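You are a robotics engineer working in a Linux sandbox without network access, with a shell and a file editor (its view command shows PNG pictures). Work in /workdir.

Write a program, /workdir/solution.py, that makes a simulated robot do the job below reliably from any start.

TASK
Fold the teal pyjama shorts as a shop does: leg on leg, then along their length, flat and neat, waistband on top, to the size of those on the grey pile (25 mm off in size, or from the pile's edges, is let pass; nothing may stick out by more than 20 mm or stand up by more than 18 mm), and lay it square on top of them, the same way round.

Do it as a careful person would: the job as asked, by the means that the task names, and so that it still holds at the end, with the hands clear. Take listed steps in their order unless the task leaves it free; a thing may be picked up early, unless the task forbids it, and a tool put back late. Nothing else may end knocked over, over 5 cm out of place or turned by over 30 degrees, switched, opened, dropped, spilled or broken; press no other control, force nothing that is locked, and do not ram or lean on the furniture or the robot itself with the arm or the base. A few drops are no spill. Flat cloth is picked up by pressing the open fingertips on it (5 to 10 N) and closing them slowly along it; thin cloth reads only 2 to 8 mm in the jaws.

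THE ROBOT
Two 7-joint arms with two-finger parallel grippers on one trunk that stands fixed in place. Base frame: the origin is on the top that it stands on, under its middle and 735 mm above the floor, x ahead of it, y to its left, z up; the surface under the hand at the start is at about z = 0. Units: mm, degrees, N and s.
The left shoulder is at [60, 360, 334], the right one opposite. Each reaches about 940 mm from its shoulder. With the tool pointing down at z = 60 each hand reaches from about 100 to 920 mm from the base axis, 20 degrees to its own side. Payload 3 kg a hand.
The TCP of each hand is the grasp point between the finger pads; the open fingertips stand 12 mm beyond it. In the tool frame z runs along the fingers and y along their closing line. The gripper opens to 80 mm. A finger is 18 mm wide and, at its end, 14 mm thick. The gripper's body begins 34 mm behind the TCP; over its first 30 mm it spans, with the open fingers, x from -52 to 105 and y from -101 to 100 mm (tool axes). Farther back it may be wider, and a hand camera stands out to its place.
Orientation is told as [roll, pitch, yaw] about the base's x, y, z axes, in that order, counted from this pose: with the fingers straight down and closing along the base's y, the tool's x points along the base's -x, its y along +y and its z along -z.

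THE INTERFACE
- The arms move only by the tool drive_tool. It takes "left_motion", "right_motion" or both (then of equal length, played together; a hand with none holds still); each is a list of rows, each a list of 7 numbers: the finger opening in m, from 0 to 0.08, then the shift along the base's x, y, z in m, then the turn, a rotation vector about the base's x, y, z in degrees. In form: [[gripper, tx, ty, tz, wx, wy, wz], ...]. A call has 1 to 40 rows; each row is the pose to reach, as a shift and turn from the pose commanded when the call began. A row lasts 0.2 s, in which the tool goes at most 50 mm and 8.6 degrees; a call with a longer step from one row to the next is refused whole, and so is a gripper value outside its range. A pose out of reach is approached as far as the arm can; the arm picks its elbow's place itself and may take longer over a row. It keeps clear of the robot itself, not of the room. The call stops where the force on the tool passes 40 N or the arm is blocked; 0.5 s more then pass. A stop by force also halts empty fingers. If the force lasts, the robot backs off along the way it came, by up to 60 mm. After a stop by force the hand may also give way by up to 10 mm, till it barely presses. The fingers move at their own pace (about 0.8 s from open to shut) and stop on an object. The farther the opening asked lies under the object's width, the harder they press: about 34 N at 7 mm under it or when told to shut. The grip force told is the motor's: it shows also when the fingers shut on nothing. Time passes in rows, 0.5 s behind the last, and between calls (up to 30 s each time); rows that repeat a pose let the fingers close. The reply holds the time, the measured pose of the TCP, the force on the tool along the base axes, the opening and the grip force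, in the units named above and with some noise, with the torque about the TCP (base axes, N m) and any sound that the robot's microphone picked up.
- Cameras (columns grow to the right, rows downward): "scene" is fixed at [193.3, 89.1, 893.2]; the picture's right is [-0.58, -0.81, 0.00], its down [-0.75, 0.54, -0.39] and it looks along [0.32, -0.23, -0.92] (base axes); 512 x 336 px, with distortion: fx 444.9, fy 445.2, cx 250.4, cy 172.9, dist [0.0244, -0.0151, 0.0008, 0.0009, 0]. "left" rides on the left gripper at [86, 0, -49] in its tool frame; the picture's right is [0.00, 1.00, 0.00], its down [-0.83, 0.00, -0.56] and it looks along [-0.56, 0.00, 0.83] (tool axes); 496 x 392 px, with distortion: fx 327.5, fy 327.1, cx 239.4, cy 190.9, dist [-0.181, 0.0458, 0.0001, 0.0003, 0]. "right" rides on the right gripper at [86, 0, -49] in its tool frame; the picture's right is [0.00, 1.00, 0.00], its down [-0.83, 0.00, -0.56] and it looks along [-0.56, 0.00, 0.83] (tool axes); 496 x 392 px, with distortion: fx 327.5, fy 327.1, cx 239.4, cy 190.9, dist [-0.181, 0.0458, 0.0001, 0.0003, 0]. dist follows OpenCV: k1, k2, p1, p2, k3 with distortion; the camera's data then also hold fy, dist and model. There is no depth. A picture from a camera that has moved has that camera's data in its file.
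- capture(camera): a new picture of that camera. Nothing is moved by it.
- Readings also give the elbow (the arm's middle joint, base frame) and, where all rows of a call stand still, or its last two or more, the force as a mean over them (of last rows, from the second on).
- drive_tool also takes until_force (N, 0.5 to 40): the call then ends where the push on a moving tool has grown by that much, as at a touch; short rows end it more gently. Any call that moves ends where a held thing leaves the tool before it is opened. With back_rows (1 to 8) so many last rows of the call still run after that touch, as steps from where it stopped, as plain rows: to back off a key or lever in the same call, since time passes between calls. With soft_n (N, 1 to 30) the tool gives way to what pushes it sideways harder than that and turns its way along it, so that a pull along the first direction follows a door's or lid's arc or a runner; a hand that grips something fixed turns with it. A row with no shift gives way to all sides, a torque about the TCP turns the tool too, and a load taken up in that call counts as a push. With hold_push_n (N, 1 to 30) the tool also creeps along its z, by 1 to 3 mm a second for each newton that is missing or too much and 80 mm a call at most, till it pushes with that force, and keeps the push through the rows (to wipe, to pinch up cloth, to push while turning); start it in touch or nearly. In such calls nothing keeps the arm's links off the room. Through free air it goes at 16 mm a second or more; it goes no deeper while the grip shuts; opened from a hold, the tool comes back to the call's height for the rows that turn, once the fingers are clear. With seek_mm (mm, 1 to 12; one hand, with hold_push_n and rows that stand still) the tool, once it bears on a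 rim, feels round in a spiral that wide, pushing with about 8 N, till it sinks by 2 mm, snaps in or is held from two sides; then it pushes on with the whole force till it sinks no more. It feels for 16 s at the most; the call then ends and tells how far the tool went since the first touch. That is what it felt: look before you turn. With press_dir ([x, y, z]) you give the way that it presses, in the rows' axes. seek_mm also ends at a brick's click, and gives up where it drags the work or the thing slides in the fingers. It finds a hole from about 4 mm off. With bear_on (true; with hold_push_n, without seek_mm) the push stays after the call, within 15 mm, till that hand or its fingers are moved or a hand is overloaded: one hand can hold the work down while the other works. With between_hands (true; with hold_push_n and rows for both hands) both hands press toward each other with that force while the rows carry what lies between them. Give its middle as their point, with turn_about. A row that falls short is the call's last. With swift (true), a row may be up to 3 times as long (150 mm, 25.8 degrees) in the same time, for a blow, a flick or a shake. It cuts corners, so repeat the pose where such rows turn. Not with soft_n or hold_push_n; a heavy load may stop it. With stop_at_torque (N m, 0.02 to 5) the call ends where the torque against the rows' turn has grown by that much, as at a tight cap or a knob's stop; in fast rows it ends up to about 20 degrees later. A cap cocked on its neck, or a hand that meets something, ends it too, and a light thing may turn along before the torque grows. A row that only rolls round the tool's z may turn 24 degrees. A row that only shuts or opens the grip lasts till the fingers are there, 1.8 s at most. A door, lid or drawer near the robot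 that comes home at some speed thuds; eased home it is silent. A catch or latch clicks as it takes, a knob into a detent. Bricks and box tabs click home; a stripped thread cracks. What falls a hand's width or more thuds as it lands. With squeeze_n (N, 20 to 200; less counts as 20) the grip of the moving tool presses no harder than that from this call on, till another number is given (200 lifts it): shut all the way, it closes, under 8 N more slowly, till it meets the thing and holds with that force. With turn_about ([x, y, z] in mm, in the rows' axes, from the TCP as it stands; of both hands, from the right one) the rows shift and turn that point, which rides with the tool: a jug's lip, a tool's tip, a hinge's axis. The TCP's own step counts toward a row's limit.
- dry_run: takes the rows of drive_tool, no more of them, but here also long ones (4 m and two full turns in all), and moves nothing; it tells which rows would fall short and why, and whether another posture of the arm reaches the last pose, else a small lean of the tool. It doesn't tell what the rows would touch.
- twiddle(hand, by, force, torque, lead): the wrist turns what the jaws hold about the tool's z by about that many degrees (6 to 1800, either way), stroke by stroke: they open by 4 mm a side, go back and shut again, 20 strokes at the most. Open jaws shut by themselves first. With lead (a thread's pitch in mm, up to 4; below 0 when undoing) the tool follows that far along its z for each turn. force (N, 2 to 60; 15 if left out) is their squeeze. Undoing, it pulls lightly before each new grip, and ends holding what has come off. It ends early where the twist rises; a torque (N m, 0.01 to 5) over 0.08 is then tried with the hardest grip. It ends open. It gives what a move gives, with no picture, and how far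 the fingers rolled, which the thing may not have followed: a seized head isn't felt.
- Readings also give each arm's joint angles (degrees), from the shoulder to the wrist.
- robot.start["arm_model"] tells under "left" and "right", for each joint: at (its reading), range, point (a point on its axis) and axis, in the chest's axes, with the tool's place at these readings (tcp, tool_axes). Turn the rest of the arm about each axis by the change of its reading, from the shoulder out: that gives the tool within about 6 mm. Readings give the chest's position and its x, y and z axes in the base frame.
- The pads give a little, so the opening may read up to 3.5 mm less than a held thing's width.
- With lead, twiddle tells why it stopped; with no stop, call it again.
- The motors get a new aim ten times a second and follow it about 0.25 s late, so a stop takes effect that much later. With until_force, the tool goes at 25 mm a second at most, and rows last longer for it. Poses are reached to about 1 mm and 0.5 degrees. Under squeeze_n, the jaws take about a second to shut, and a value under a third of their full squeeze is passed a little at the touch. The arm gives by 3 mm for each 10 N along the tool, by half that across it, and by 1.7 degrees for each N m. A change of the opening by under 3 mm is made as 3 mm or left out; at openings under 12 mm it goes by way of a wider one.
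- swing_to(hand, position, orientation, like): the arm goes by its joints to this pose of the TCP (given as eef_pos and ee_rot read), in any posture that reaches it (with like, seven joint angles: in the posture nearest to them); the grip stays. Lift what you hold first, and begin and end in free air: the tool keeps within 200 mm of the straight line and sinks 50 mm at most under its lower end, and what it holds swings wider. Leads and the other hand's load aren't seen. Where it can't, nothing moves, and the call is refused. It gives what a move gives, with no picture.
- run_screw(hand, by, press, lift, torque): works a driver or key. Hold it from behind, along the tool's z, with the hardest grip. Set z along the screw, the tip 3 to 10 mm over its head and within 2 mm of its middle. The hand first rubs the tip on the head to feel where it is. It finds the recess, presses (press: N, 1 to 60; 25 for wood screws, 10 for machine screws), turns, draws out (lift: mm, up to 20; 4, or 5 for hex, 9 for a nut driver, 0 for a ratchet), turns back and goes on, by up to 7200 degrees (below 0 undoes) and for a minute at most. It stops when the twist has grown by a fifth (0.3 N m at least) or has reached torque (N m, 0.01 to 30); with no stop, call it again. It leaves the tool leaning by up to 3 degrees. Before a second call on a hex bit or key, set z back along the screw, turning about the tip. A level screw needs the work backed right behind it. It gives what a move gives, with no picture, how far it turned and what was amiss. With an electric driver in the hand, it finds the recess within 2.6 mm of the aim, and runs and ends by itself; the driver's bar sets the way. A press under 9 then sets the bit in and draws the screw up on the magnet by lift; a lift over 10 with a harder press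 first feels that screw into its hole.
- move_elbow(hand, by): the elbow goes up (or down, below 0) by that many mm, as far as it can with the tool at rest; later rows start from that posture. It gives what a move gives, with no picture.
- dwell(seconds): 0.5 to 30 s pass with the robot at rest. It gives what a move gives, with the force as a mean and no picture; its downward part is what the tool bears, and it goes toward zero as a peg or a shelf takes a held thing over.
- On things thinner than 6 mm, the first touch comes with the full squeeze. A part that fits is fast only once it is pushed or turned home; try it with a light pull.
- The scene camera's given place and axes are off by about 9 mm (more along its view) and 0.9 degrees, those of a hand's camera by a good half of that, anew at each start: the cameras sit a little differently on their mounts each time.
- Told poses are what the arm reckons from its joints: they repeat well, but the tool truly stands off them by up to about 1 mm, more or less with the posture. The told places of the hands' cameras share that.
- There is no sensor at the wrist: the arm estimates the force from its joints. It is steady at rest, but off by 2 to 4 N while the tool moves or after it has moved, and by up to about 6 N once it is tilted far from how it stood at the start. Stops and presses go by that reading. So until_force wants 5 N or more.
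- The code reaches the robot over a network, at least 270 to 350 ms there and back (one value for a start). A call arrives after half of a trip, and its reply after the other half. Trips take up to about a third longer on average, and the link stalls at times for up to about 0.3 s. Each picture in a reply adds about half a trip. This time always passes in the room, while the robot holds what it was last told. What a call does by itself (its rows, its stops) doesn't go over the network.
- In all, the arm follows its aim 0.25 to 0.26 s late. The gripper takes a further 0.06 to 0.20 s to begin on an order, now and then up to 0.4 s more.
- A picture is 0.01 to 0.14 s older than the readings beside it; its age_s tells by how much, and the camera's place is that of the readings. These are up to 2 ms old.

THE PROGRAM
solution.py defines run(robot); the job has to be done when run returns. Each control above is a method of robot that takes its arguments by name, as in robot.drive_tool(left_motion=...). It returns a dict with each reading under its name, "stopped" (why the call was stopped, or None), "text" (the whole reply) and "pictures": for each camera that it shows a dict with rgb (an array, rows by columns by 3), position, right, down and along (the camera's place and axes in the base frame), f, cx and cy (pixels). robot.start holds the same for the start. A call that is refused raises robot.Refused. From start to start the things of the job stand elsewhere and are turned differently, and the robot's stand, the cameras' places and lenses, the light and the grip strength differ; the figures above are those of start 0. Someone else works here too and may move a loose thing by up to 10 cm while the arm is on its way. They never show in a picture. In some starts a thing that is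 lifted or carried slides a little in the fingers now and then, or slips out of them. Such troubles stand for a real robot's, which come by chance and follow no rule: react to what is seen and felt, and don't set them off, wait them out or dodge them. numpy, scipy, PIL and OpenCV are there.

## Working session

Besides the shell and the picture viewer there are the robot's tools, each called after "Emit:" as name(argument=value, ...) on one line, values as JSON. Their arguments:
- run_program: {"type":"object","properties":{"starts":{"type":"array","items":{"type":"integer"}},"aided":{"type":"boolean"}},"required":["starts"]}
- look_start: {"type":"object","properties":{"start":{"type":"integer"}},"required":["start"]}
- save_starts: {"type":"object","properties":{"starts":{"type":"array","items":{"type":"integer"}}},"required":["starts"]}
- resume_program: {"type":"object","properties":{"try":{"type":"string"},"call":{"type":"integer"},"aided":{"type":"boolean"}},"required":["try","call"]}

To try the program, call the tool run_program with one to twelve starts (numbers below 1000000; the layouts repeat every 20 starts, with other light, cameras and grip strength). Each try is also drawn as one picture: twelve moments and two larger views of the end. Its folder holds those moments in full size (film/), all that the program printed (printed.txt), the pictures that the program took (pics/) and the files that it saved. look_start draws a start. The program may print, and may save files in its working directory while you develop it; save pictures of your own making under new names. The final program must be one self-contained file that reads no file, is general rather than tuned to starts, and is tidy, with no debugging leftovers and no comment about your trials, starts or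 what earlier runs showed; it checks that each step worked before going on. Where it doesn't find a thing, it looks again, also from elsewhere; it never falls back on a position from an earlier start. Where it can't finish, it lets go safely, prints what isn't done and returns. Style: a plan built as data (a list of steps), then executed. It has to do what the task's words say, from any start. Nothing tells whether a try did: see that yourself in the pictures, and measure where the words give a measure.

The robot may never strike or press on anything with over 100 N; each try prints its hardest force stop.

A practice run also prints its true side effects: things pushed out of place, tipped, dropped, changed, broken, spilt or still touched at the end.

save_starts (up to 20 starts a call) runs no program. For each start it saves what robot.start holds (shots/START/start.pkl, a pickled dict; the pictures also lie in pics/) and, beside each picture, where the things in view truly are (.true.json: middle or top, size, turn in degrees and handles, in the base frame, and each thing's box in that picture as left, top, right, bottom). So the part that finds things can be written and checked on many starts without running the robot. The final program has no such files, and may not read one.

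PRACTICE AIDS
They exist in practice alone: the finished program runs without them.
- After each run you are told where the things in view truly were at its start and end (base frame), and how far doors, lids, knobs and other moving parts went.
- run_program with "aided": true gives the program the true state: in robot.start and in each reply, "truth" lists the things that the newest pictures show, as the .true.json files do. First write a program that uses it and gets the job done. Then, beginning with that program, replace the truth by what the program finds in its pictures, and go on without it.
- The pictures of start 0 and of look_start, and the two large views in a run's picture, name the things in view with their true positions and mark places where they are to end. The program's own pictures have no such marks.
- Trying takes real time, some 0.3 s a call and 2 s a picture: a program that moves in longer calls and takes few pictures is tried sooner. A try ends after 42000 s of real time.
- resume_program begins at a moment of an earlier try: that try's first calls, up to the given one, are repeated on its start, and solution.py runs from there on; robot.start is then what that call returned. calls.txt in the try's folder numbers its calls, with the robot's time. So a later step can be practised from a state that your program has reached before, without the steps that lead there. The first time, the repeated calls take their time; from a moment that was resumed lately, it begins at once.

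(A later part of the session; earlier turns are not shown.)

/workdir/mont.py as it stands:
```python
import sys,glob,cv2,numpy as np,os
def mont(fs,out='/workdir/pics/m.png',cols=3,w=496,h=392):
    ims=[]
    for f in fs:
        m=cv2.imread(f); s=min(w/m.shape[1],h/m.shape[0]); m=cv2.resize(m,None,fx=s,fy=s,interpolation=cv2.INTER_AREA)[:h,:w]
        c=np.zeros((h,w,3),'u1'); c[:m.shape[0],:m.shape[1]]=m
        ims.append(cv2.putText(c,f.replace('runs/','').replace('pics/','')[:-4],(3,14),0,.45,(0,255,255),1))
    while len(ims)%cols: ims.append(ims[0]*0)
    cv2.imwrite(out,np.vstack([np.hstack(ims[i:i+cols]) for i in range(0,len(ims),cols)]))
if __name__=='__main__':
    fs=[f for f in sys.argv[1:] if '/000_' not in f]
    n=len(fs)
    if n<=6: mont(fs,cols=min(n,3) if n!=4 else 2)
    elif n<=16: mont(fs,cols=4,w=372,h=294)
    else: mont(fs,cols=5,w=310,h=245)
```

View /workdir/pics/a.png

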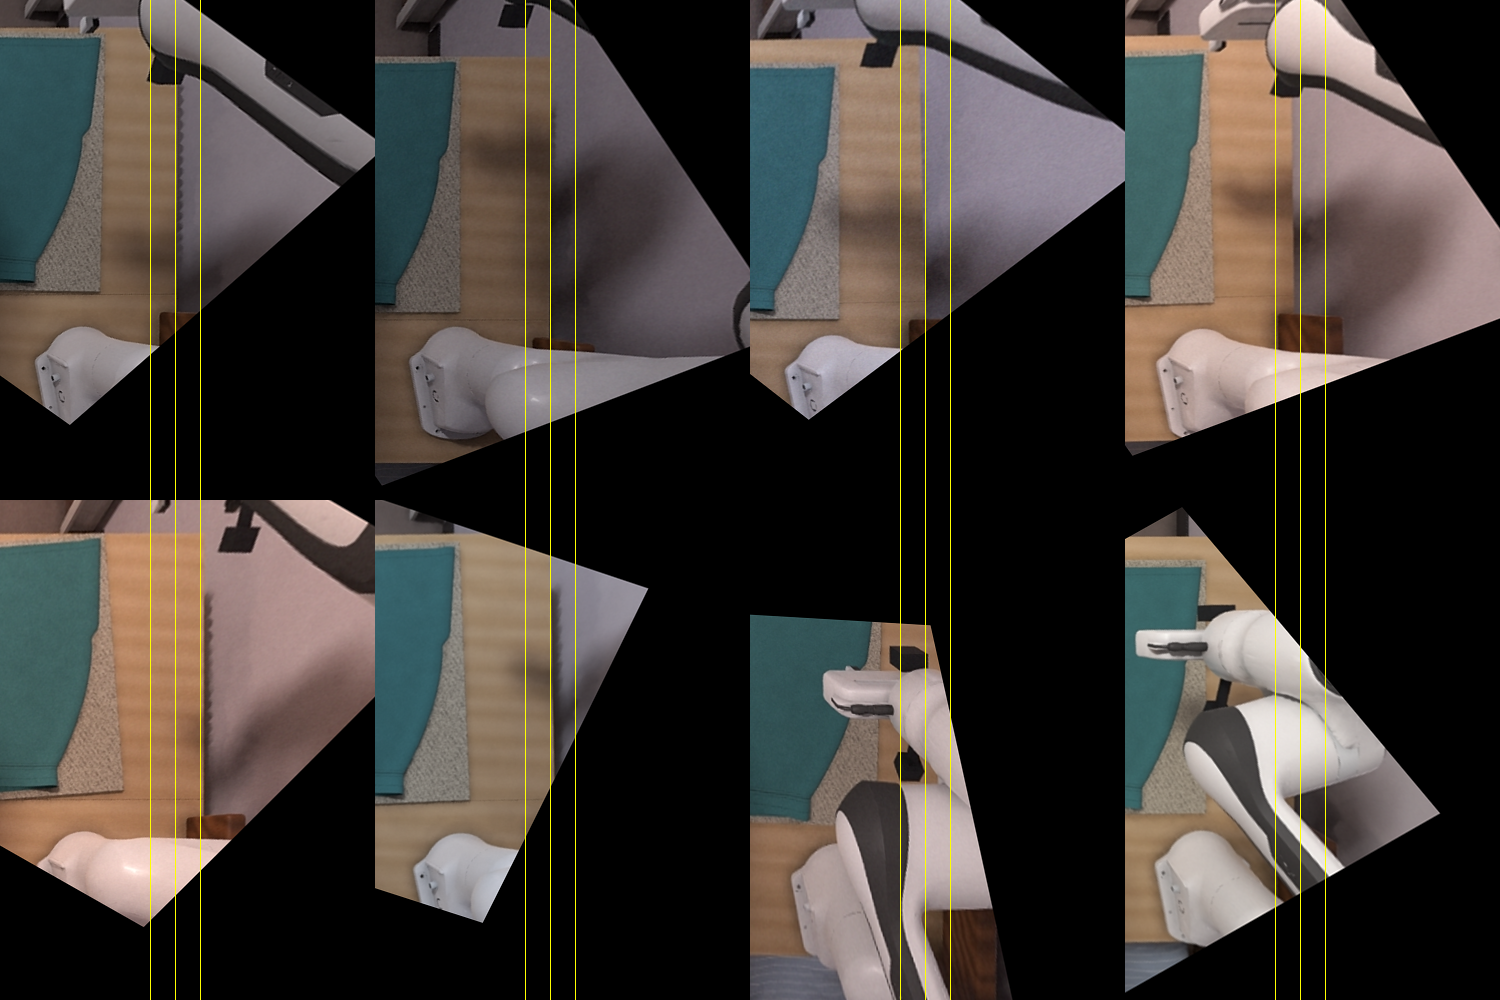

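```bash
cd /workdir; mkdir -p src; cat > src/a_motion.py <<'E'
"""Fold the teal shorts leg on leg, then across, and lay them on the grey pile.

Lengths are in mm and angles in degrees, in the base frame. On a garment, u runs
from the waistband along the legs and v runs to the left.
"""
from collections import namedtuple

import cv2
import numpy as np
from scipy.ndimage import gaussian_filter1d
from scipy.optimize import least_squares
from scipy.spatial import cKDTree
from scipy.spatial.transform import Rotation

HANDS = ("left", "right")
SIDE = {"left": 1, "right": -1}
UP = np.array([0.0, 0.0, 1.0])

TIP = 12.0              # fingertips beyond the TCP
FINGER_THICK = 14.0
FINGER_WIDE = 18.0
OPEN = 80.0
CAMERA = np.array([-86.0, 0.0, 49.0])   # hand camera from the TCP, hand unturned
ROW_TURN = 7.5
MAX_ROWS = 40

Pose = namedtuple("Pose", "tip rot grip")   # the point between the fingertips, turn, opening


class Failed(Exception):
    """A step did not come out as it should."""


# ---------------------------------------------------------------- geometry

def turn(roll=0.0, pitch=0.0, yaw=0.0):
    return Rotation.from_euler("xyz", [roll, pitch, yaw], degrees=True)


def blend(a, b, t):
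    swing = (b.rot * a.rot.inv()).as_rotvec()
    return Pose(a.tip + (b.tip - a.tip) * t, Rotation.from_rotvec(swing * t) * a.rot,
                a.grip + (b.grip - a.grip) * t)


def shifted(pose, by):
    return pose._replace(tip=pose.tip + by)


class Frame(namedtuple("Frame", "origin yaw")):
    """Axes u, v lying on the table."""

    def way(self, u, v, z=0.0):
        return turn(yaw=self.yaw).apply([u, v, z])

    def point(self, u, v, z=0.0):
        return np.r_[self.origin, 0.0] + self.way(u, v, z)

    def local(self, xy):
        return (np.asarray(xy)[..., :2] - self.origin) @ turn(yaw=self.yaw).as_matrix()[:2, :2]


# ---------------------------------------------------------------- the arms

class Arms:
    """Moves the hands through absolute poses and keeps the newest readings."""

    def __init__(self, robot):
        self.robot = robot
        self.now = robot.start
        self.grip = {h: min(OPEN, self.width(h)) for h in HANDS}

    def width(self, hand):
        return self.now[hand + "_width"]

    def pose(self, hand):
        rot = turn(*self.now[hand + "_ee_rot"])
        return Pose(self.now[hand + "_eef_pos"] - rot.apply(TIP * UP), rot, self.grip[hand])

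    def rows(self, hand, poses):
        tcp, back = np.array(self.now[hand + "_eef_pos"]), self.pose(hand).rot.inv()
        return [np.r_[np.clip(p.grip, 0, OPEN) / 1000, (p.tip + p.rot.apply(TIP * UP) - tcp) / 1000,
                      (p.rot * back).as_rotvec(degrees=True)].tolist() for p in poses]

    def reaches(self, **paths):
        reply = self.robot.dry_run(**{h + "_motion": self.rows(h, p) for h, p in paths.items()})
        return "fall short" not in reply["text"]

    def play(self, paths, **options):
        """One row for each pose. Returns what cut the move short, or None."""
        for first in range(0, len(next(iter(paths.values()))), MAX_ROWS):
            part = {h: p[first:first + MAX_ROWS] for h, p in paths.items()}
            self.now = self.robot.drive_tool(**{h + "_motion": self.rows(h, p) for h, p in part.items()}, **options)
            self.grip.update({h: p[-1].grip for h, p in part.items()})
            if self.now["stopped"]:
                return self.now["stopped"]
            if "out of reach" in self.now["text"]:
                return "a pose is out of reach"
        return None

    def move(self, pace=40.0, ease=False, **ways):
        """Take the hands through their waypoints together, at about `pace` mm a row."""
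        ways = {h: [self.pose(h)] + ([w] if isinstance(w, Pose) else list(w)) for h, w in ways.items()}
        cost = np.max([[max(np.linalg.norm(b.tip - a.tip) / pace, abs(b.grip - a.grip) / pace,
                            np.degrees((b.rot * a.rot.inv()).magnitude()) / ROW_TURN, 1e-3)
                        for a, b in zip(w, w[1:])] for w in ways.values()], axis=0)
        marks = np.r_[0, np.cumsum(cost)]
        ramp = np.arange(1, 7) / 7 if ease else []
        steps = np.r_[ramp, np.ones(max(1, int(np.ceil(marks[-1])) - len(ramp))), ramp[::-1]]
        places = np.interp(np.cumsum(steps) / steps.sum() * marks[-1], marks, np.arange(len(marks)))
        legs = np.minimum(places.astype(int), len(cost) - 1)
        trouble = self.play({h: [blend(w[i], w[i + 1], s - i) for i, s in zip(legs, places)]
                             for h, w in ways.items()})
        if trouble and any(np.linalg.norm(self.pose(h).tip - w[-1].tip) > 6 for h, w in ways.items()):
            raise Failed(trouble)

    def swing(self, hand, pose):
        """Go to a pose in free air by the joints, ending with the elbow up over the forearm."""
        tcp = pose.tip + pose.rot.apply(TIP * UP)
        reach = tcp + pose.rot.apply(200 * UP) - self.shoulder[hand]
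        bearing = -SIDE[hand] * np.degrees(np.arctan2(reach[1], reach[0]))
        angles = pose.rot.as_euler("xyz", degrees=True)
        like = [bearing, 10, 0, 115, 0, 55, bearing + SIDE[hand] * angles[2]]
        self.now = self.robot.swing_to(hand=hand, position=tcp.tolist(), orientation=angles.tolist(),
                                       like=[float(a) for a in like])
        if self.now["stopped"]:
            raise Failed(self.now["stopped"])
E
cat > src/dev_survey.py <<'E'
def camera_pose(x,y,z,yaw=0):
    rot=turn(0,24,yaw)
    return Pose(np.array([x,y,z])-rot.apply(CAMERA+TIP*UP),rot,OPEN)
def run(robot):
    a=Arms(robot); a.shoulder={h:np.array([60,360*SIDE[h],334.]) for h in HANDS}
    a.move(right=Pose(np.array([700,-370,430.]),turn(),OPEN),left=camera_pose(460,-50,560))
    for v in [None,(460,-130,440,-80),(460,30,420,55),(480,100,330,-30),(490,470,520,0),(520,500,400,-80)]:
        if v: a.move(left=camera_pose(*v))
        robot.capture(camera='left'); print(a.now['clock'],a.now['left_joint angles'],a.now['left_elbow'])
    a.swing('left',Pose(np.array([400,0,200.]),turn(0,20,0),OPEN)); print(a.now['clock'],a.now['left_joint angles'],a.now['left_elbow'])
E
cat src/a_motion.py src/dev_survey.py > solution.py
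```

```text
(no output)
```

Emit:
run_program(starts=[0,3,8,10,13,14,16,18])

```text
start 0: the program crashed; ended at 6 s after 3 calls; force stops 0; side effects: none; picture: runs/018_start0/film.png
truly, at the start (base frame, mm): teal pyjama shorts middle [464.0, -69.0, 10.0], its own corners (two of the hem, then the upper outer ends) [[696.0, -391.0, 13.0], [708.0, 244.0, 13.0], [227.0, 135.0, 14.0], [219.0, -258.0, 18.0]], the middle of its top edge [222.0, -64.0, 9.0], 100% lying open; pressing board middle [462.0, -69.0, 4.0], turned 89.0 degrees; folded grey shorts middle [507.0, 490.0, 24.0], turned 97.0 degrees; folded grey shorts middle [514.0, 488.0, 8.0], turned 95.0 degrees
truly, at the end (base frame, mm): teal pyjama shorts middle [464.0, -69.0, 10.0], its own corners (two of the hem, then the upper outer ends) [[696.0, -391.0, 13.0], [708.0, 244.0, 13.0], [227.0, 135.0, 14.0], [219.0, -258.0, 18.0]], the middle of its top edge [222.0, -64.0, 9.0], 100% lying open; pressing board middle [462.0, -69.0, 4.0], turned 89.0 degrees
2.7 [26.7, 29.0, 15.4, 55.6, 9.0, 114.2, 44.0] [248.8, 240.1, 571.9]
Traceback (most recent call last):
  File "solution.py", line 135, in run
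    if v: a.move(left=camera_pose(*v))
          ~~~~~~^^^^^^^^^^^^^^^^^^^^^^
  File "solution.py", line 115, in move
    raise Failed(trouble)
<run_path>.Failed: a pose is out of reach

start 3: the program crashed; ended at 5 s after 3 calls; force stops 0; side effects: none; picture: runs/018_start3/film.png
truly, at the start (base frame, mm): teal pyjama shorts middle [416.0, -34.0, 10.0], its own corners (two of the hem, then the upper outer ends) [[656.0, -350.0, 13.0], [652.0, 284.0, 13.0], [173.0, 163.0, 14.0], [176.0, -231.0, 18.0]], the middle of its top edge [174.0, -36.0, 9.0], 100% lying open; pressing board middle [414.0, -34.0, 4.0], turned 90.0 degrees; folded grey shorts middle [467.0, 507.0, 24.0], turned 98.0 degrees; folded grey shorts middle [473.0, 504.0, 8.0], turned 96.0 degrees
truly, at the end (base frame, mm): teal pyjama shorts middle [416.0, -34.0, 10.0], its own corners (two of the hem, then the upper outer ends) [[656.0, -350.0, 13.0], [652.0, 284.0, 13.0], [173.0, 163.0, 14.0], [176.0, -231.0, 18.0]], the middle of its top edge [174.0, -36.0, 9.0], 100% lying open; pressing board middle [414.0, -34.0, 4.0], turned 90.0 degrees
2.5 [27.8, 29.1, 13.9, 55.2, 9.5, 114.4, 43.7] [248.9, 238.0, 571.1]
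Traceback (most recent call last):
  File "solution.py", line 135, in run
    if v: a.move(left=camera_pose(*v))
          ~~~~~~^^^^^^^^^^^^^^^^^^^^^^
  File "solution.py", line 115, in move
    raise Failed(trouble)
<run_path>.Failed: a pose is out of reach

start 8: the program crashed; ended at 6 s after 3 calls; force stops 0; side effects: none; picture: runs/018_start8/film.png
truly, at the start (base frame, mm): teal pyjama shorts middle [431.0, -106.0, 10.0], its own corners (two of the hem, then the upper outer ends) [[663.0, -428.0, 13.0], [676.0, 206.0, 13.0], [194.0, 97.0, 14.0], [187.0, -296.0, 18.0]], the middle of its top edge [190.0, -102.0, 9.0], 100% lying open; folded grey shorts middle [518.0, 451.0, 24.0], turned 89.0 degrees; pressing board middle [430.0, -106.0, 4.0], turned 89.0 degrees; folded grey shorts middle [526.0, 450.0, 8.0], turned 86.0 degrees
truly, at the end (base frame, mm): teal pyjama shorts middle [431.0, -106.0, 10.0], its own corners (two of the hem, then the upper outer ends) [[663.0, -428.0, 13.0], [676.0, 206.0, 13.0], [194.0, 97.0, 14.0], [187.0, -296.0, 18.0]], the middle of its top edge [190.0, -102.0, 9.0], 100% lying open; pressing board middle [430.0, -106.0, 4.0], turned 89.0 degrees
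2.8 [26.7, 29.6, 15.7, 54.6, 8.8, 114.8, 44.0] [251.0, 238.9, 570.0]
Traceback (most recent call last):
  File "solution.py", line 135, in run
    if v: a.move(left=camera_pose(*v))
          ~~~~~~^^^^^^^^^^^^^^^^^^^^^^
  File "solution.py", line 115, in move
    raise Failed(trouble)
<run_path>.Failed: a pose is out of reach

start 10: the program crashed; ended at 6 s after 3 calls; force stops 0; side effects: none; picture: runs/018_start10/film.png
truly, at the start (base frame, mm): teal pyjama shorts middle [469.0, -49.0, 10.0], its own corners (two of the hem, then the upper outer ends) [[707.0, -367.0, 13.0], [708.0, 268.0, 13.0], [228.0, 150.0, 14.0], [228.0, -243.0, 18.0]], the middle of its top edge [227.0, -48.0, 9.0], 100% lying open; pressing board middle [467.0, -49.0, 4.0], turned 90.0 degrees; folded grey shorts middle [504.0, 504.0, 24.0], turned 101.0 degrees
truly, at the end (base frame, mm): teal pyjama shorts middle [469.0, -49.0, 10.0], its own corners (two of the hem, then the upper outer ends) [[707.0, -367.0, 13.0], [708.0, 268.0, 13.0], [228.0, 150.0, 14.0], [228.0, -243.0, 18.0]], the middle of its top edge [227.0, -48.0, 9.0], 100% lying open; pressing board middle [467.0, -49.0, 4.0], turned 90.0 degrees
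2.4 [27.8, 29.1, 13.9, 55.1, 9.5, 114.5, 43.5] [249.1, 238.0, 570.9]
Traceback (most recent call last):
  File "solution.py", line 135, in run
    if v: a.move(left=camera_pose(*v))
          ~~~~~~^^^^^^^^^^^^^^^^^^^^^^
  File "solution.py", line 115, in move
    raise Failed(trouble)
<run_path>.Failed: a pose is out of reach

start 13: the program crashed; ended at 5 s after 3 calls; force stops 0; side effects: none; picture: runs/018_start13/film.png
truly, at the start (base frame, mm): teal pyjama shorts middle [444.0, -90.0, 10.0], its own corners (two of the hem, then the upper outer ends) [[706.0, -388.0, 13.0], [658.0, 245.0, 13.0], [189.0, 90.0, 14.0], [219.0, -302.0, 18.0]], the middle of its top edge [203.0, -108.0, 9.0], 100% lying open; folded grey shorts middle [458.0, 459.0, 24.0], turned 95.0 degrees; folded grey shorts middle [465.0, 458.0, 8.0], turned 93.0 degrees; pressing board middle [443.0, -90.0, 4.0], turned 94.0 degrees
truly, at the end (base frame, mm): teal pyjama shorts middle [444.0, -90.0, 10.0], its own corners (two of the hem, then the upper outer ends) [[706.0, -388.0, 13.0], [658.0, 245.0, 13.0], [189.0, 90.0, 14.0], [219.0, -302.0, 18.0]], the middle of its top edge [203.0, -108.0, 9.0], 100% lying open; pressing board middle [443.0, -90.0, 4.0], turned 94.0 degrees
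2.4 [26.6, 29.6, 15.9, 54.7, 8.6, 114.6, 44.2] [251.0, 239.0, 570.0]
Traceback (most recent call last):
  File "solution.py", line 135, in run
    if v: a.move(left=camera_pose(*v))
          ~~~~~~^^^^^^^^^^^^^^^^^^^^^^
  File "solution.py", line 115, in move
    raise Failed(trouble)
<run_path>.Failed: a pose is out of reach

start 14: the program crashed; ended at 5 s after 3 calls; force stops 0; side effects: none; picture: runs/018_start14/film.png
truly, at the start (base frame, mm): teal pyjama shorts middle [443.0, -54.0, 10.0], its own corners (two of the hem, then the upper outer ends) [[661.0, -386.0, 13.0], [700.0, 248.0, 13.0], [214.0, 159.0, 14.0], [190.0, -234.0, 18.0]], the middle of its top edge [201.0, -39.0, 9.0], 100% lying open; folded grey shorts middle [532.0, 526.0, 24.0], turned 92.0 degrees; folded grey shorts middle [540.0, 527.0, 8.0], turned 90.0 degrees; pressing board middle [441.0, -54.0, 4.0], turned 86.0 degrees
truly, at the end (base frame, mm): teal pyjama shorts middle [443.0, -54.0, 10.0], its own corners (two of the hem, then the upper outer ends) [[661.0, -386.0, 13.0], [700.0, 248.0, 13.0], [214.0, 159.0, 14.0], [190.0, -234.0, 18.0]], the middle of its top edge [201.0, -39.0, 9.0], 100% lying open; pressing board middle [441.0, -54.0, 4.0], turned 86.0 degrees
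2.9 [25.3, 29.9, 18.2, 54.4, 7.5, 114.7, 44.9] [253.1, 240.1, 569.0]
Traceback (most recent call last):
  File "solution.py", line 135, in run
    if v: a.move(left=camera_pose(*v))
          ~~~~~~^^^^^^^^^^^^^^^^^^^^^^
  File "solution.py", line 115, in move
    raise Failed(trouble)
<run_path>.Failed: a pose is out of reach

start 16: the program crashed; ended at 5 s after 3 calls; force stops 0; side effects: none; picture: runs/018_start16/film.png
truly, at the start (base frame, mm): teal pyjama shorts middle [453.0, -169.0, 10.0], its own corners (two of the hem, then the upper outer ends) [[705.0, -476.0, 13.0], [677.0, 158.0, 13.0], [203.0, 18.0, 14.0], [221.0, -375.0, 18.0]], the middle of its top edge [212.0, -180.0, 9.0], 100% lying open; pressing board middle [451.0, -169.0, 4.0], turned 93.0 degrees; folded grey shorts middle [456.0, 402.0, 24.0], turned 86.0 degrees; folded grey shorts middle [464.0, 397.0, 8.0], turned 83.0 degrees
truly, at the end (base frame, mm): teal pyjama shorts middle [453.0, -169.0, 10.0], its own corners (two of the hem, then the upper outer ends) [[705.0, -476.0, 13.0], [677.0, 158.0, 13.0], [203.0, 18.0, 14.0], [221.0, -375.0, 18.0]], the middle of its top edge [212.0, -180.0, 9.0], 100% lying open; pressing board middle [451.0, -169.0, 4.0], turned 93.0 degrees
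2.3 [27.3, 29.4, 14.7, 54.8, 9.0, 114.7, 43.8] [249.9, 238.0, 570.0]
Traceback (most recent call last):
  File "solution.py", line 135, in run
    if v: a.move(left=camera_pose(*v))
          ~~~~~~^^^^^^^^^^^^^^^^^^^^^^
  File "solution.py", line 115, in move
    raise Failed(trouble)
<run_path>.Failed: a pose is out of reach

start 18: the program crashed; ended at 6 s after 3 calls; force stops 0; side effects: none; picture: runs/018_start18/film.png
truly, at the start (base frame, mm): teal pyjama shorts middle [448.0, -61.0, 10.0], its own corners (two of the hem, then the upper outer ends) [[668.0, -391.0, 13.0], [704.0, 243.0, 13.0], [218.0, 151.0, 14.0], [197.0, -242.0, 18.0]], the middle of its top edge [207.0, -47.0, 9.0], 100% lying open; folded grey shorts middle [448.0, 497.0, 24.0], turned 95.0 degrees; folded grey shorts middle [455.0, 496.0, 8.0], turned 92.0 degrees; pressing board middle [446.0, -61.0, 4.0], turned 87.0 degrees
truly, at the end (base frame, mm): teal pyjama shorts middle [448.0, -61.0, 10.0], its own corners (two of the hem, then the upper outer ends) [[668.0, -391.0, 13.0], [704.0, 243.0, 13.0], [218.0, 151.0, 14.0], [197.0, -242.0, 18.0]], the middle of its top edge [207.0, -47.0, 9.0], 100% lying open; pressing board middle [446.0, -61.0, 4.0], turned 87.0 degrees
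2.7 [25.8, 29.5, 17.0, 54.9, 8.3, 114.6, 44.4] [252.1, 239.9, 569.9]
Traceback (most recent call last):
  File "solution.py", line 135, in run
    if v: a.move(left=camera_pose(*v))
          ~~~~~~^^^^^^^^^^^^^^^^^^^^^^
  File "solution.py", line 115, in move
    raise Failed(trouble)
<run_path>.Failed: a pose is out of reach
```

```bash
cd /workdir; ls runs | tail -8; python3 mont.py runs/*start16/pics/*.png runs/*start13/pics/*.png  runs/*start14/pics/01*.png runs/*start3/pics/01*.png
```

```text
018_start0
018_start10
018_start13
018_start14
018_start16
018_start18
018_start3
018_start8[ WARN:0@0.019] global loadsave.cpp:275 findDecoder imread_('runs/*start14/pics/01*.png'): can't open/read file: check file path/integrity
Traceback (most recent call last):
  File "/workdir/mont.py", line 13, in <module>
    if n<=6: mont(fs,cols=min(n,3) if n!=4 else 2)
             ~~~~^^^^^^^^^^^^^^^^^^^^^^^^^^^^^^^^^
  File "/workdir/mont.py", line 5, in mont
    m=cv2.imread(f); s=min(w/m.shape[1],h/m.shape[0]); m=cv2.resize(m,None,fx=s,fy=s,interpolation=cv2.INTER_AREA)[:h,:w]
                             ^^^^^^^
AttributeError: 'NoneType' object has no attribute 'shape'
```

View /workdir/pics/m.png

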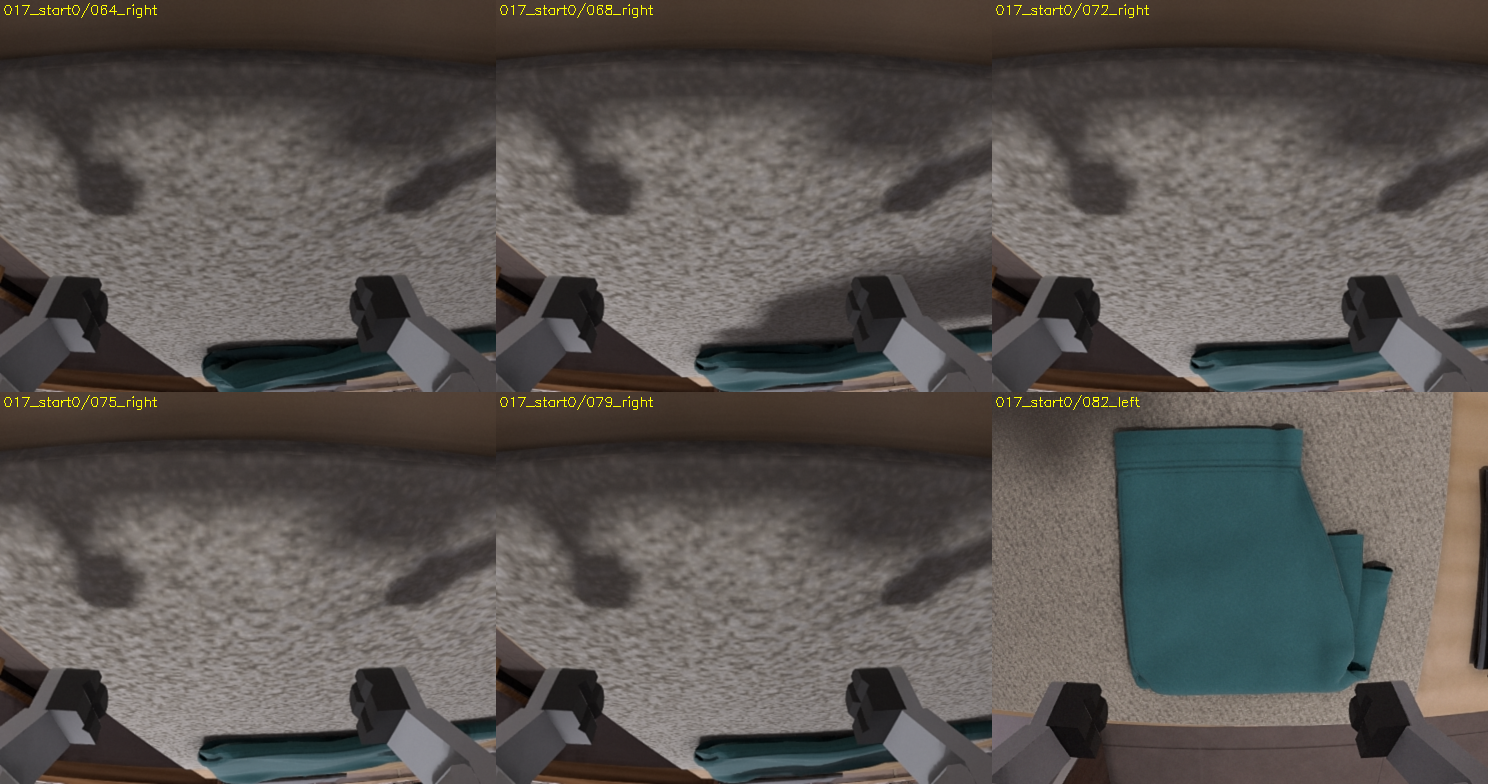

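```bash
cd /workdir && ls && cat src/a_motion.py && cat src/dev_survey.py
```

```text
base.py
e1.py
e10.py
e2.py
e3.py
e4.py
e5.py
e6.py
e7.py
e8.py
e9.py
kin.py
kin2.py
last.sh
lib0.py
mont.py
pics
runs
shots
solution.py
src
start0
"""Fold the teal shorts leg on leg, then across, and lay them on the grey pile.

Lengths are in mm and angles in degrees, in the base frame. On a garment, u runs
from the waistband along the legs and v runs to the left.
"""
from collections import namedtuple

import cv2
import numpy as np
from scipy.ndimage import gaussian_filter1d
from scipy.optimize import least_squares
from scipy.spatial import cKDTree
from scipy.spatial.transform import Rotation

HANDS = ("left", "right")
SIDE = {"left": 1, "right": -1}
UP = np.array([0.0, 0.0, 1.0])

TIP = 12.0              # fingertips beyond the TCP
FINGER_THICK = 14.0
FINGER_WIDE = 18.0
OPEN = 80.0
CAMERA = np.array([-86.0, 0.0, 49.0])   # hand camera from the TCP, hand unturned
ROW_TURN = 7.5
MAX_ROWS = 40

Pose = namedtuple("Pose", "tip rot grip")   # the point between the fingertips, turn, opening


class Failed(Exception):
    """A step did not come out as it should."""


# ---------------------------------------------------------------- geometry

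def turn(roll=0.0, pitch=0.0, yaw=0.0):
    return Rotation.from_euler("xyz", [roll, pitch, yaw], degrees=True)


def blend(a, b, t):
    swing = (b.rot * a.rot.inv()).as_rotvec()
    return Pose(a.tip + (b.tip - a.tip) * t, Rotation.from_rotvec(swing * t) * a.rot,
                a.grip + (b.grip - a.grip) * t)


def shifted(pose, by):
    return pose._replace(tip=pose.tip + by)


class Frame(namedtuple("Frame", "origin yaw")):
    """Axes u, v lying on the table."""

    def way(self, u, v, z=0.0):
        return turn(yaw=self.yaw).apply([u, v, z])

    def point(self, u, v, z=0.0):
        return np.r_[self.origin, 0.0] + self.way(u, v, z)

    def local(self, xy):
        return (np.asarray(xy)[..., :2] - self.origin) @ turn(yaw=self.yaw).as_matrix()[:2, :2]


# ---------------------------------------------------------------- the arms

class Arms:
    """Moves the hands through absolute poses and keeps the newest readings."""

    def __init__(self, robot):
        self.robot = robot
        self.now = robot.start
        self.grip = {h: min(OPEN, self.width(h)) for h in HANDS}

    def width(self, hand):
        return self.now[hand + "_width"]

    def pose(self, hand):
        rot = turn(*self.now[hand + "_ee_rot"])
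        return Pose(self.now[hand + "_eef_pos"] - rot.apply(TIP * UP), rot, self.grip[hand])

    def rows(self, hand, poses):
        tcp, back = np.array(self.now[hand + "_eef_pos"]), self.pose(hand).rot.inv()
        return [np.r_[np.clip(p.grip, 0, OPEN) / 1000, (p.tip + p.rot.apply(TIP * UP) - tcp) / 1000,
                      (p.rot * back).as_rotvec(degrees=True)].tolist() for p in poses]

    def reaches(self, **paths):
        reply = self.robot.dry_run(**{h + "_motion": self.rows(h, p) for h, p in paths.items()})
        return "fall short" not in reply["text"]

    def play(self, paths, **options):
        """One row for each pose. Returns what cut the move short, or None."""
        for first in range(0, len(next(iter(paths.values()))), MAX_ROWS):
            part = {h: p[first:first + MAX_ROWS] for h, p in paths.items()}
            self.now = self.robot.drive_tool(**{h + "_motion": self.rows(h, p) for h, p in part.items()}, **options)
            self.grip.update({h: p[-1].grip for h, p in part.items()})
            if self.now["stopped"]:
                return self.now["stopped"]
            if "out of reach" in self.now["text"]:
                return "a pose is out of reach"
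        return None

    def move(self, pace=40.0, ease=False, **ways):
        """Take the hands through their waypoints together, at about `pace` mm a row."""
        ways = {h: [self.pose(h)] + ([w] if isinstance(w, Pose) else list(w)) for h, w in ways.items()}
        cost = np.max([[max(np.linalg.norm(b.tip - a.tip) / pace, abs(b.grip - a.grip) / pace,
                            np.degrees((b.rot * a.rot.inv()).magnitude()) / ROW_TURN, 1e-3)
                        for a, b in zip(w, w[1:])] for w in ways.values()], axis=0)
        marks = np.r_[0, np.cumsum(cost)]
        ramp = np.arange(1, 7) / 7 if ease else []
        steps = np.r_[ramp, np.ones(max(1, int(np.ceil(marks[-1])) - len(ramp))), ramp[::-1]]
        places = np.interp(np.cumsum(steps) / steps.sum() * marks[-1], marks, np.arange(len(marks)))
        legs = np.minimum(places.astype(int), len(cost) - 1)
        trouble = self.play({h: [blend(w[i], w[i + 1], s - i) for i, s in zip(legs, places)]
                             for h, w in ways.items()})
        if trouble and any(np.linalg.norm(self.pose(h).tip - w[-1].tip) > 6 for h, w in ways.items()):
            raise Failed(trouble)

    def swing(self, hand, pose):
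        """Go to a pose in free air by the joints, ending with the elbow up over the forearm."""
        tcp = pose.tip + pose.rot.apply(TIP * UP)
        reach = tcp + pose.rot.apply(200 * UP) - self.shoulder[hand]
        bearing = -SIDE[hand] * np.degrees(np.arctan2(reach[1], reach[0]))
        angles = pose.rot.as_euler("xyz", degrees=True)
        like = [bearing, 10, 0, 115, 0, 55, bearing + SIDE[hand] * angles[2]]
        self.now = self.robot.swing_to(hand=hand, position=tcp.tolist(), orientation=angles.tolist(),
                                       like=[float(a) for a in like])
        if self.now["stopped"]:
            raise Failed(self.now["stopped"])
def camera_pose(x,y,z,yaw=0):
    rot=turn(0,24,yaw)
    return Pose(np.array([x,y,z])-rot.apply(CAMERA+TIP*UP),rot,OPEN)
def run(robot):
    a=Arms(robot); a.shoulder={h:np.array([60,360*SIDE[h],334.]) for h in HANDS}
    a.move(right=Pose(np.array([700,-370,430.]),turn(),OPEN),left=camera_pose(460,-50,560))
    for v in [None,(460,-130,440,-80),(460,30,420,55),(480,100,330,-30),(490,470,520,0),(520,500,400,-80)]:
        if v: a.move(left=camera_pose(*v))
        robot.capture(camera='left'); print(a.now['clock'],a.now['left_joint angles'],a.now['left_elbow'])
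    a.swing('left',Pose(np.array([400,0,200.]),turn(0,20,0),OPEN)); print(a.now['clock'],a.now['left_joint angles'],a.now['left_elbow'])
```

```bash
cd /workdir && cat base.py && cat e4.py && cat e8.py
```

```text
import numpy as np, cv2, time, json
from scipy.spatial.transform import Rotation as R, Slerp
SIDES=('left','right')
def rpy(r,p,y): return R.from_euler('xyz',[r,p,y],degrees=True)
def lean(d,deg):
    d=np.array([d[0],d[1],0.]); d/=np.linalg.norm(d)
    return R.from_rotvec(np.cross([0,0,-1],d)*np.radians(deg))
class Bot:
    def __init__(s,robot):
        s.r=robot; s.s=robot.start; s.g={h:(s.s[h+'_width'] if s.s[h+'_width']>15 else 0) for h in SIDES}; s.n=0
    def pos(s,h): return np.array(s.s[h+'_eef_pos'],float)
    def rot(s,h): return rpy(*s.s[h+'_ee_rot'])
    def log(s,tag):
        s.n+=1
        print(s.n,tag,'t',s.s['clock'],(s.s['stopped'] or '')[:90],*['| %s %.0f %.0f %.1f r %.0f %.0f %.0f f %.0f %.0f %.0f w %.1f e %.0f %.0f'%(h[0],*s.s[h+'_eef_pos'],*s.s[h+'_ee_rot'],*s.s[h+'_contact_force'],s.s[h+'_width'],*s.s[h+'_elbow'][:2]) for h in SIDES])
        extra=[l for l in s.s['text'].split('\n') if not l.startswith(('left_','right_','chest','clock','left joints','right joints','truth','stop','hardest'))]
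        if extra: print('     TEXT',extra)
    def play(s,paths,tag='',**kw):
        n=len(next(iter(paths.values())))
        for i in range(0,n,40):
            a={}
            for h,P in paths.items():
                p0,r0=s.pos(h),s.rot(h)
                a[h+'_motion']=[[g/1000,*((p-p0)/1000),*(r*r0.inv()).as_rotvec(degrees=True)] for p,r,g in P[i:i+40]]
                a[h+'_motion']=np.array(a[h+'_motion']).tolist()
                s.g[h]=P[i:i+40][-1][2]
            s.s=s.r.drive_tool(**a,**kw); s.log(tag)
    def go(s,tag='go',step=45,n=1,opts={},**goals):
        G={}
        for h,(p,r,g) in goals.items():
            p=s.pos(h) if p is None else np.array(p,float); r=s.rot(h) if r is None else r; g=s.g[h] if g is None else g
            G[h]=p,r,g
            n=max(n,int(np.ceil(np.linalg.norm(p-s.pos(h))/step)),int(np.ceil(np.degrees((r*s.rot(h).inv()).magnitude())/8)))
        paths={}
        for h,(p,r,g) in G.items():
            p0,r0,g0=s.pos(h),s.rot(h),s.g[h]; w=(r*r0.inv()).as_rotvec()
            paths[h]=[(p0+(p-p0)*t,R.from_rotvec(w*t)*r0,g0+(g-g0)*t) for t in np.arange(1,n+1)/n]
        s.play(paths,tag,**opts)
    def cap(s,c):
        o=s.r.capture(camera=c); s.n+=1
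        for t in o.get('truth',[]) if isinstance(o.get('truth'),list) else [o.get('truth')]:
            if t and 'teal' in str(t) and (t['own_corners'],t['top_z'])!=getattr(s,'lt',0): s.lt=t['own_corners'],t['top_z']; print(s.n,'  truth',{k:np.round(v,2 if k=='lies_open' else 0).tolist() for k,v in t.items() if k not in('name','corners','box')}.__repr__().replace('.0,',',').replace('.0]',']'))
        return o['pictures'][c]
    def pinch(s,spec,force=7,drag=0.0):
        # spec: hand -> (edge xy, inward dir, depth, gap, rot, z)
        T={}
        for h,(e,n,d,gap,r,z) in spec.items():
            T[h]=np.r_[np.array(e)+np.array(n)*(d-gap)/2,z]
        s.go(**{h:(T[h]+[0,0,60],v[4],v[2]+v[3]) for h,v in spec.items()})
        s.go(step=25,**{h:(T[h],v[4],v[2]+v[3]) for h,v in spec.items()})
        k=int(min(v[2]+v[3] for v in spec.values())/4)
        a={}
        for h,(e,n,d,gap,r,z) in spec.items():
            w=d+gap
            a[h+'_motion']=[[float(g/1000),*(np.array(n)*(w-g)/2000*(1-drag)).tolist(),0,0,0,0] for g in [w]*4+list(np.linspace(w,0,k+1))+[0,0]]; s.g[h]=0
        s.s=s.r.drive_tool(**a,hold_push_n=force); s.log('pinch')
def unproject(p,uv,z):
    K=np.array([[p['f'],0,p['cx']],[0,p.get('fy',p['f']),p['cy']],[0,0,1]])
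    n=cv2.undistortPointsIter(np.asarray(uv,'f8').reshape(-1,1,2),K,np.array(p.get('dist',[0]*5),'f8'),None,None,(3,30,1e-8)).reshape(-1,2)
    d=n[:,:1]*p['right']+n[:,1:]*p['down']+p['along']
    return (p['position']+d*((z-p['position'][2])/d[:,2:]))[:,:2]
def teal(p):
    a=cv2.GaussianBlur(p['rgb'].astype('f4'),(0,0),0.8)
    return ((a[...,1]-a[...,0])/(a[...,1]+a[...,0]+5)>0.10).astype('u1')
def outline(p,z):
    c=max(cv2.findContours(teal(p),cv2.RETR_EXTERNAL,cv2.CHAIN_APPROX_NONE)[0],key=cv2.contourArea)
    return unproject(p,c[:,0],z)

def tip(s,h): return s.pos(h)+s.rot(h).apply([0,0,-12])
def at(p,r,g): return (np.array(p,float)+r.apply([0,0,12]),r,g)
def scoop(s,spec,z0=7,hover=0.4,segs=2,pics=False):
    # spec: hand -> (edge xy, inward dir, depth, gap, rise, yaw)
    Z={h:z0 for h in spec}
    def pose(h,t,up,extra=0):
        e,n,d,gap,rise,yaw=spec[h]; n=np.array(n,float); n/=np.linalg.norm(n)
        w=(d+gap)*(1-t); ww=max(w,5); a=np.arcsin((rise+extra)/(14+max(w,10)))
        c,sn=np.cos(a),np.sin(a)
        return at(np.r_[np.array(e)+n*(d-ww/2*c),Z[h]+up+(14+ww/2)*sn],lean(n,np.degrees(a))*rpy(0,0,yaw),w)
    s.go(**{h:pose(h,0,55,2) for h in spec})
    s.go(step=25,**{h:pose(h,0,3,2) for h in spec})
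    s.s=s.r.drive_tool(**{h+'_motion':[[float(s.g[h]/1000),0,0,0,0,0,0]]*6 for h in spec},hold_push_n=4,press_dir=[0,0,-1]); s.log('touch')
    for h in spec:
        w=s.s[h+'_width']; Z[h]=min((s.pos(h)+s.rot(h).apply([0,k*(14+w/2),-12]))[2] for k in(-1,1))
    print('Z',Z)
    s.go(**{h:(s.pos(h)+[0,0,1.6],None,None) for h in spec})
    k=int(min(v[2]+v[3] for v in spec.values())/3.3/segs)
    for j in range(segs):
        s.play({h:[pose(h,t,hover) for t in np.linspace(j/segs,(j+1)/segs,k+1)] for h in spec},'scoop')
        print('   gap',[round(min((s.pos(h)+s.rot(h).apply([0,k*(14+s.s[h+'_width']/2),-12]))[2] for k in(-1,1))-Z[h],1) for h in spec])
        if pics:
            for h in spec: s.cap(h)
    if s.s['stopped']: s.go(n=3,**{h:pose(h,1,hover) for h in spec})
def pat(b,h,pts,r,w,zup):
    P=[]
    b.go(**{h:at([*pts[0][:2],zup+15],r,w)})
    for x,y,z in pts:
        P+=[at([x,y,zup],r,w),at([x,y,z+8],r,w),at([x,y,z],r,w),at([x,y,z],r,w),at([x,y,zup],r,w)]
    b.play({h:P},'pat')
def stage1(b):
    I=rpy(0,0,0)
    b.go(left=([330,0,200],I,44),right=([640,-372,150],I,44))
    b.pinch({'left':([245,-260],[0,1],28,16,I,34),'right':([650,-391],[0,1],28,16,I,34)})
    b.cap('left'); b.cap('right')
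    A={h:b.pos(h) for h in SIDES}
    B={'left':np.array([252,135-38,35.]),'right':np.array([662,245-38,33.])}
    Hh={'left':150,'right':250}
    RR={'left':I,'right':lean([1,0.5],20)}
    def P(h,t):
        u=(1-np.cos(np.pi*t))/2
        p=A[h]+(B[h]-A[h])*u+[0,0,Hh[h]*np.sin(np.pi*t)]
        return p,R.from_rotvec(RR[h].as_rotvec()*u**2),0
    for a,c in [(0,0.2),(0.2,1)]:
        b.play({h:[P(h,t) for t in np.linspace(a,c,int((c-a)*30)+1)[1:]] for h in SIDES},'fold')
        b.cap('left'); b.cap('right')
    b.go(left=(b.pos('left')+[0,15,0],None,40),right=(b.pos('right')+[0,15,0],None,40),n=3)
    b.go(left=(b.pos('left')+[0,15,50],None,40),right=(b.pos('right')+[-10,10,50],None,40),n=3)
    b.go(left=([400,420,250],rpy(0,0,0),80),right=([450,50,430],rpy(0,22,0),80))
def stage2(b):
    I=rpy(0,0,0)
    o=outline(b.cap('right'),14)
    xf=222+275
    m=o[abs(o[:,0]-xf)<8]; yl,yr=m[:,1].max(),m[:,1].min(); print(yl,yr)
    b.go(left=([xf,yl+30,150],I,60),right=([xf,yr-30,150],I,60))
    b.pinch({'left':([xf,yl],[0,-1],40,14,lean([0,-1],4),36),'right':([xf,yr],[0,1],32,16,lean([0,1],4),40)})
    b.cap('left'); b.cap('right')
    b.go(step=25,**{h:(b.pos(h)+[0,0,100],None,0) for h in SIDES})
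    b.cap('left'); b.cap('right')
    b.go(step=30,**{h:(b.pos(h)+[-200,0,170],None,0) for h in SIDES})
    b.cap('left'); b.cap('right'); b.cap('scene')
def run(robot):
    b=Bot(robot); stage1(b); stage2(b)
def run(robot):
    b=Bot(robot); xf=492; yl,yr=218,-54.3
    b.go(left=([xf,yl+30,150],rpy(0,0,0),60),right=([xf,yr-30,150],rpy(0,0,0),60))
    scoop(b,{'left':([xf,yl],[0,-1],48,10,4.4,0),'right':([xf,yr],[0,1],34,12,6,0)})
    b.cap('left'); b.cap('right')
    W=np.linalg.norm((tip(b,'left')-tip(b,'right'))[:2])+3; M=(tip(b,'left')+tip(b,'right'))/2
    def bar(m,yaw=0,tilt=35,g=0,w=W):
        Y=rpy(0,0,yaw)
        return {h:at(np.array(m)+Y.apply([0,k*w/2,0]),Y*rpy(-k*tilt,0,0),g) for h,k in zip(SIDES,(1,-1))}
    b.go(step=25,**bar(M+[0,0,100]))
    b.cap('left'); b.cap('right')
    b.go(step=30,**bar([M[0]-60,M[1]-30,320]))
    b.cap('left'); b.cap('right'); b.cap('scene')
    b.go(step=30,**bar([300,0,310]))
    b.go(step=20,**bar([340,0,270]))
    b.go(step=25,**bar([480,0,165]))
    b.cap('left'); b.cap('right')
    b.go(step=25,**bar([620,0,28]))
    b.cap('left'); b.cap('right')
    b.go(n=3,**bar([620,0,32],g=36,w=W+25))
    b.go(n=4,**bar([620,0,70],g=36,w=W+130))
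    b.go(left=([400,420,250],rpy(0,0,0),80),right=([500,0,350],rpy(0,22,0),80))
    b.cap('right')
    b.go(right=([480,-260,60],rpy(0,0,90)*rpy(0,-20,0),80))
    b.cap('right'); b.cap('scene')
```

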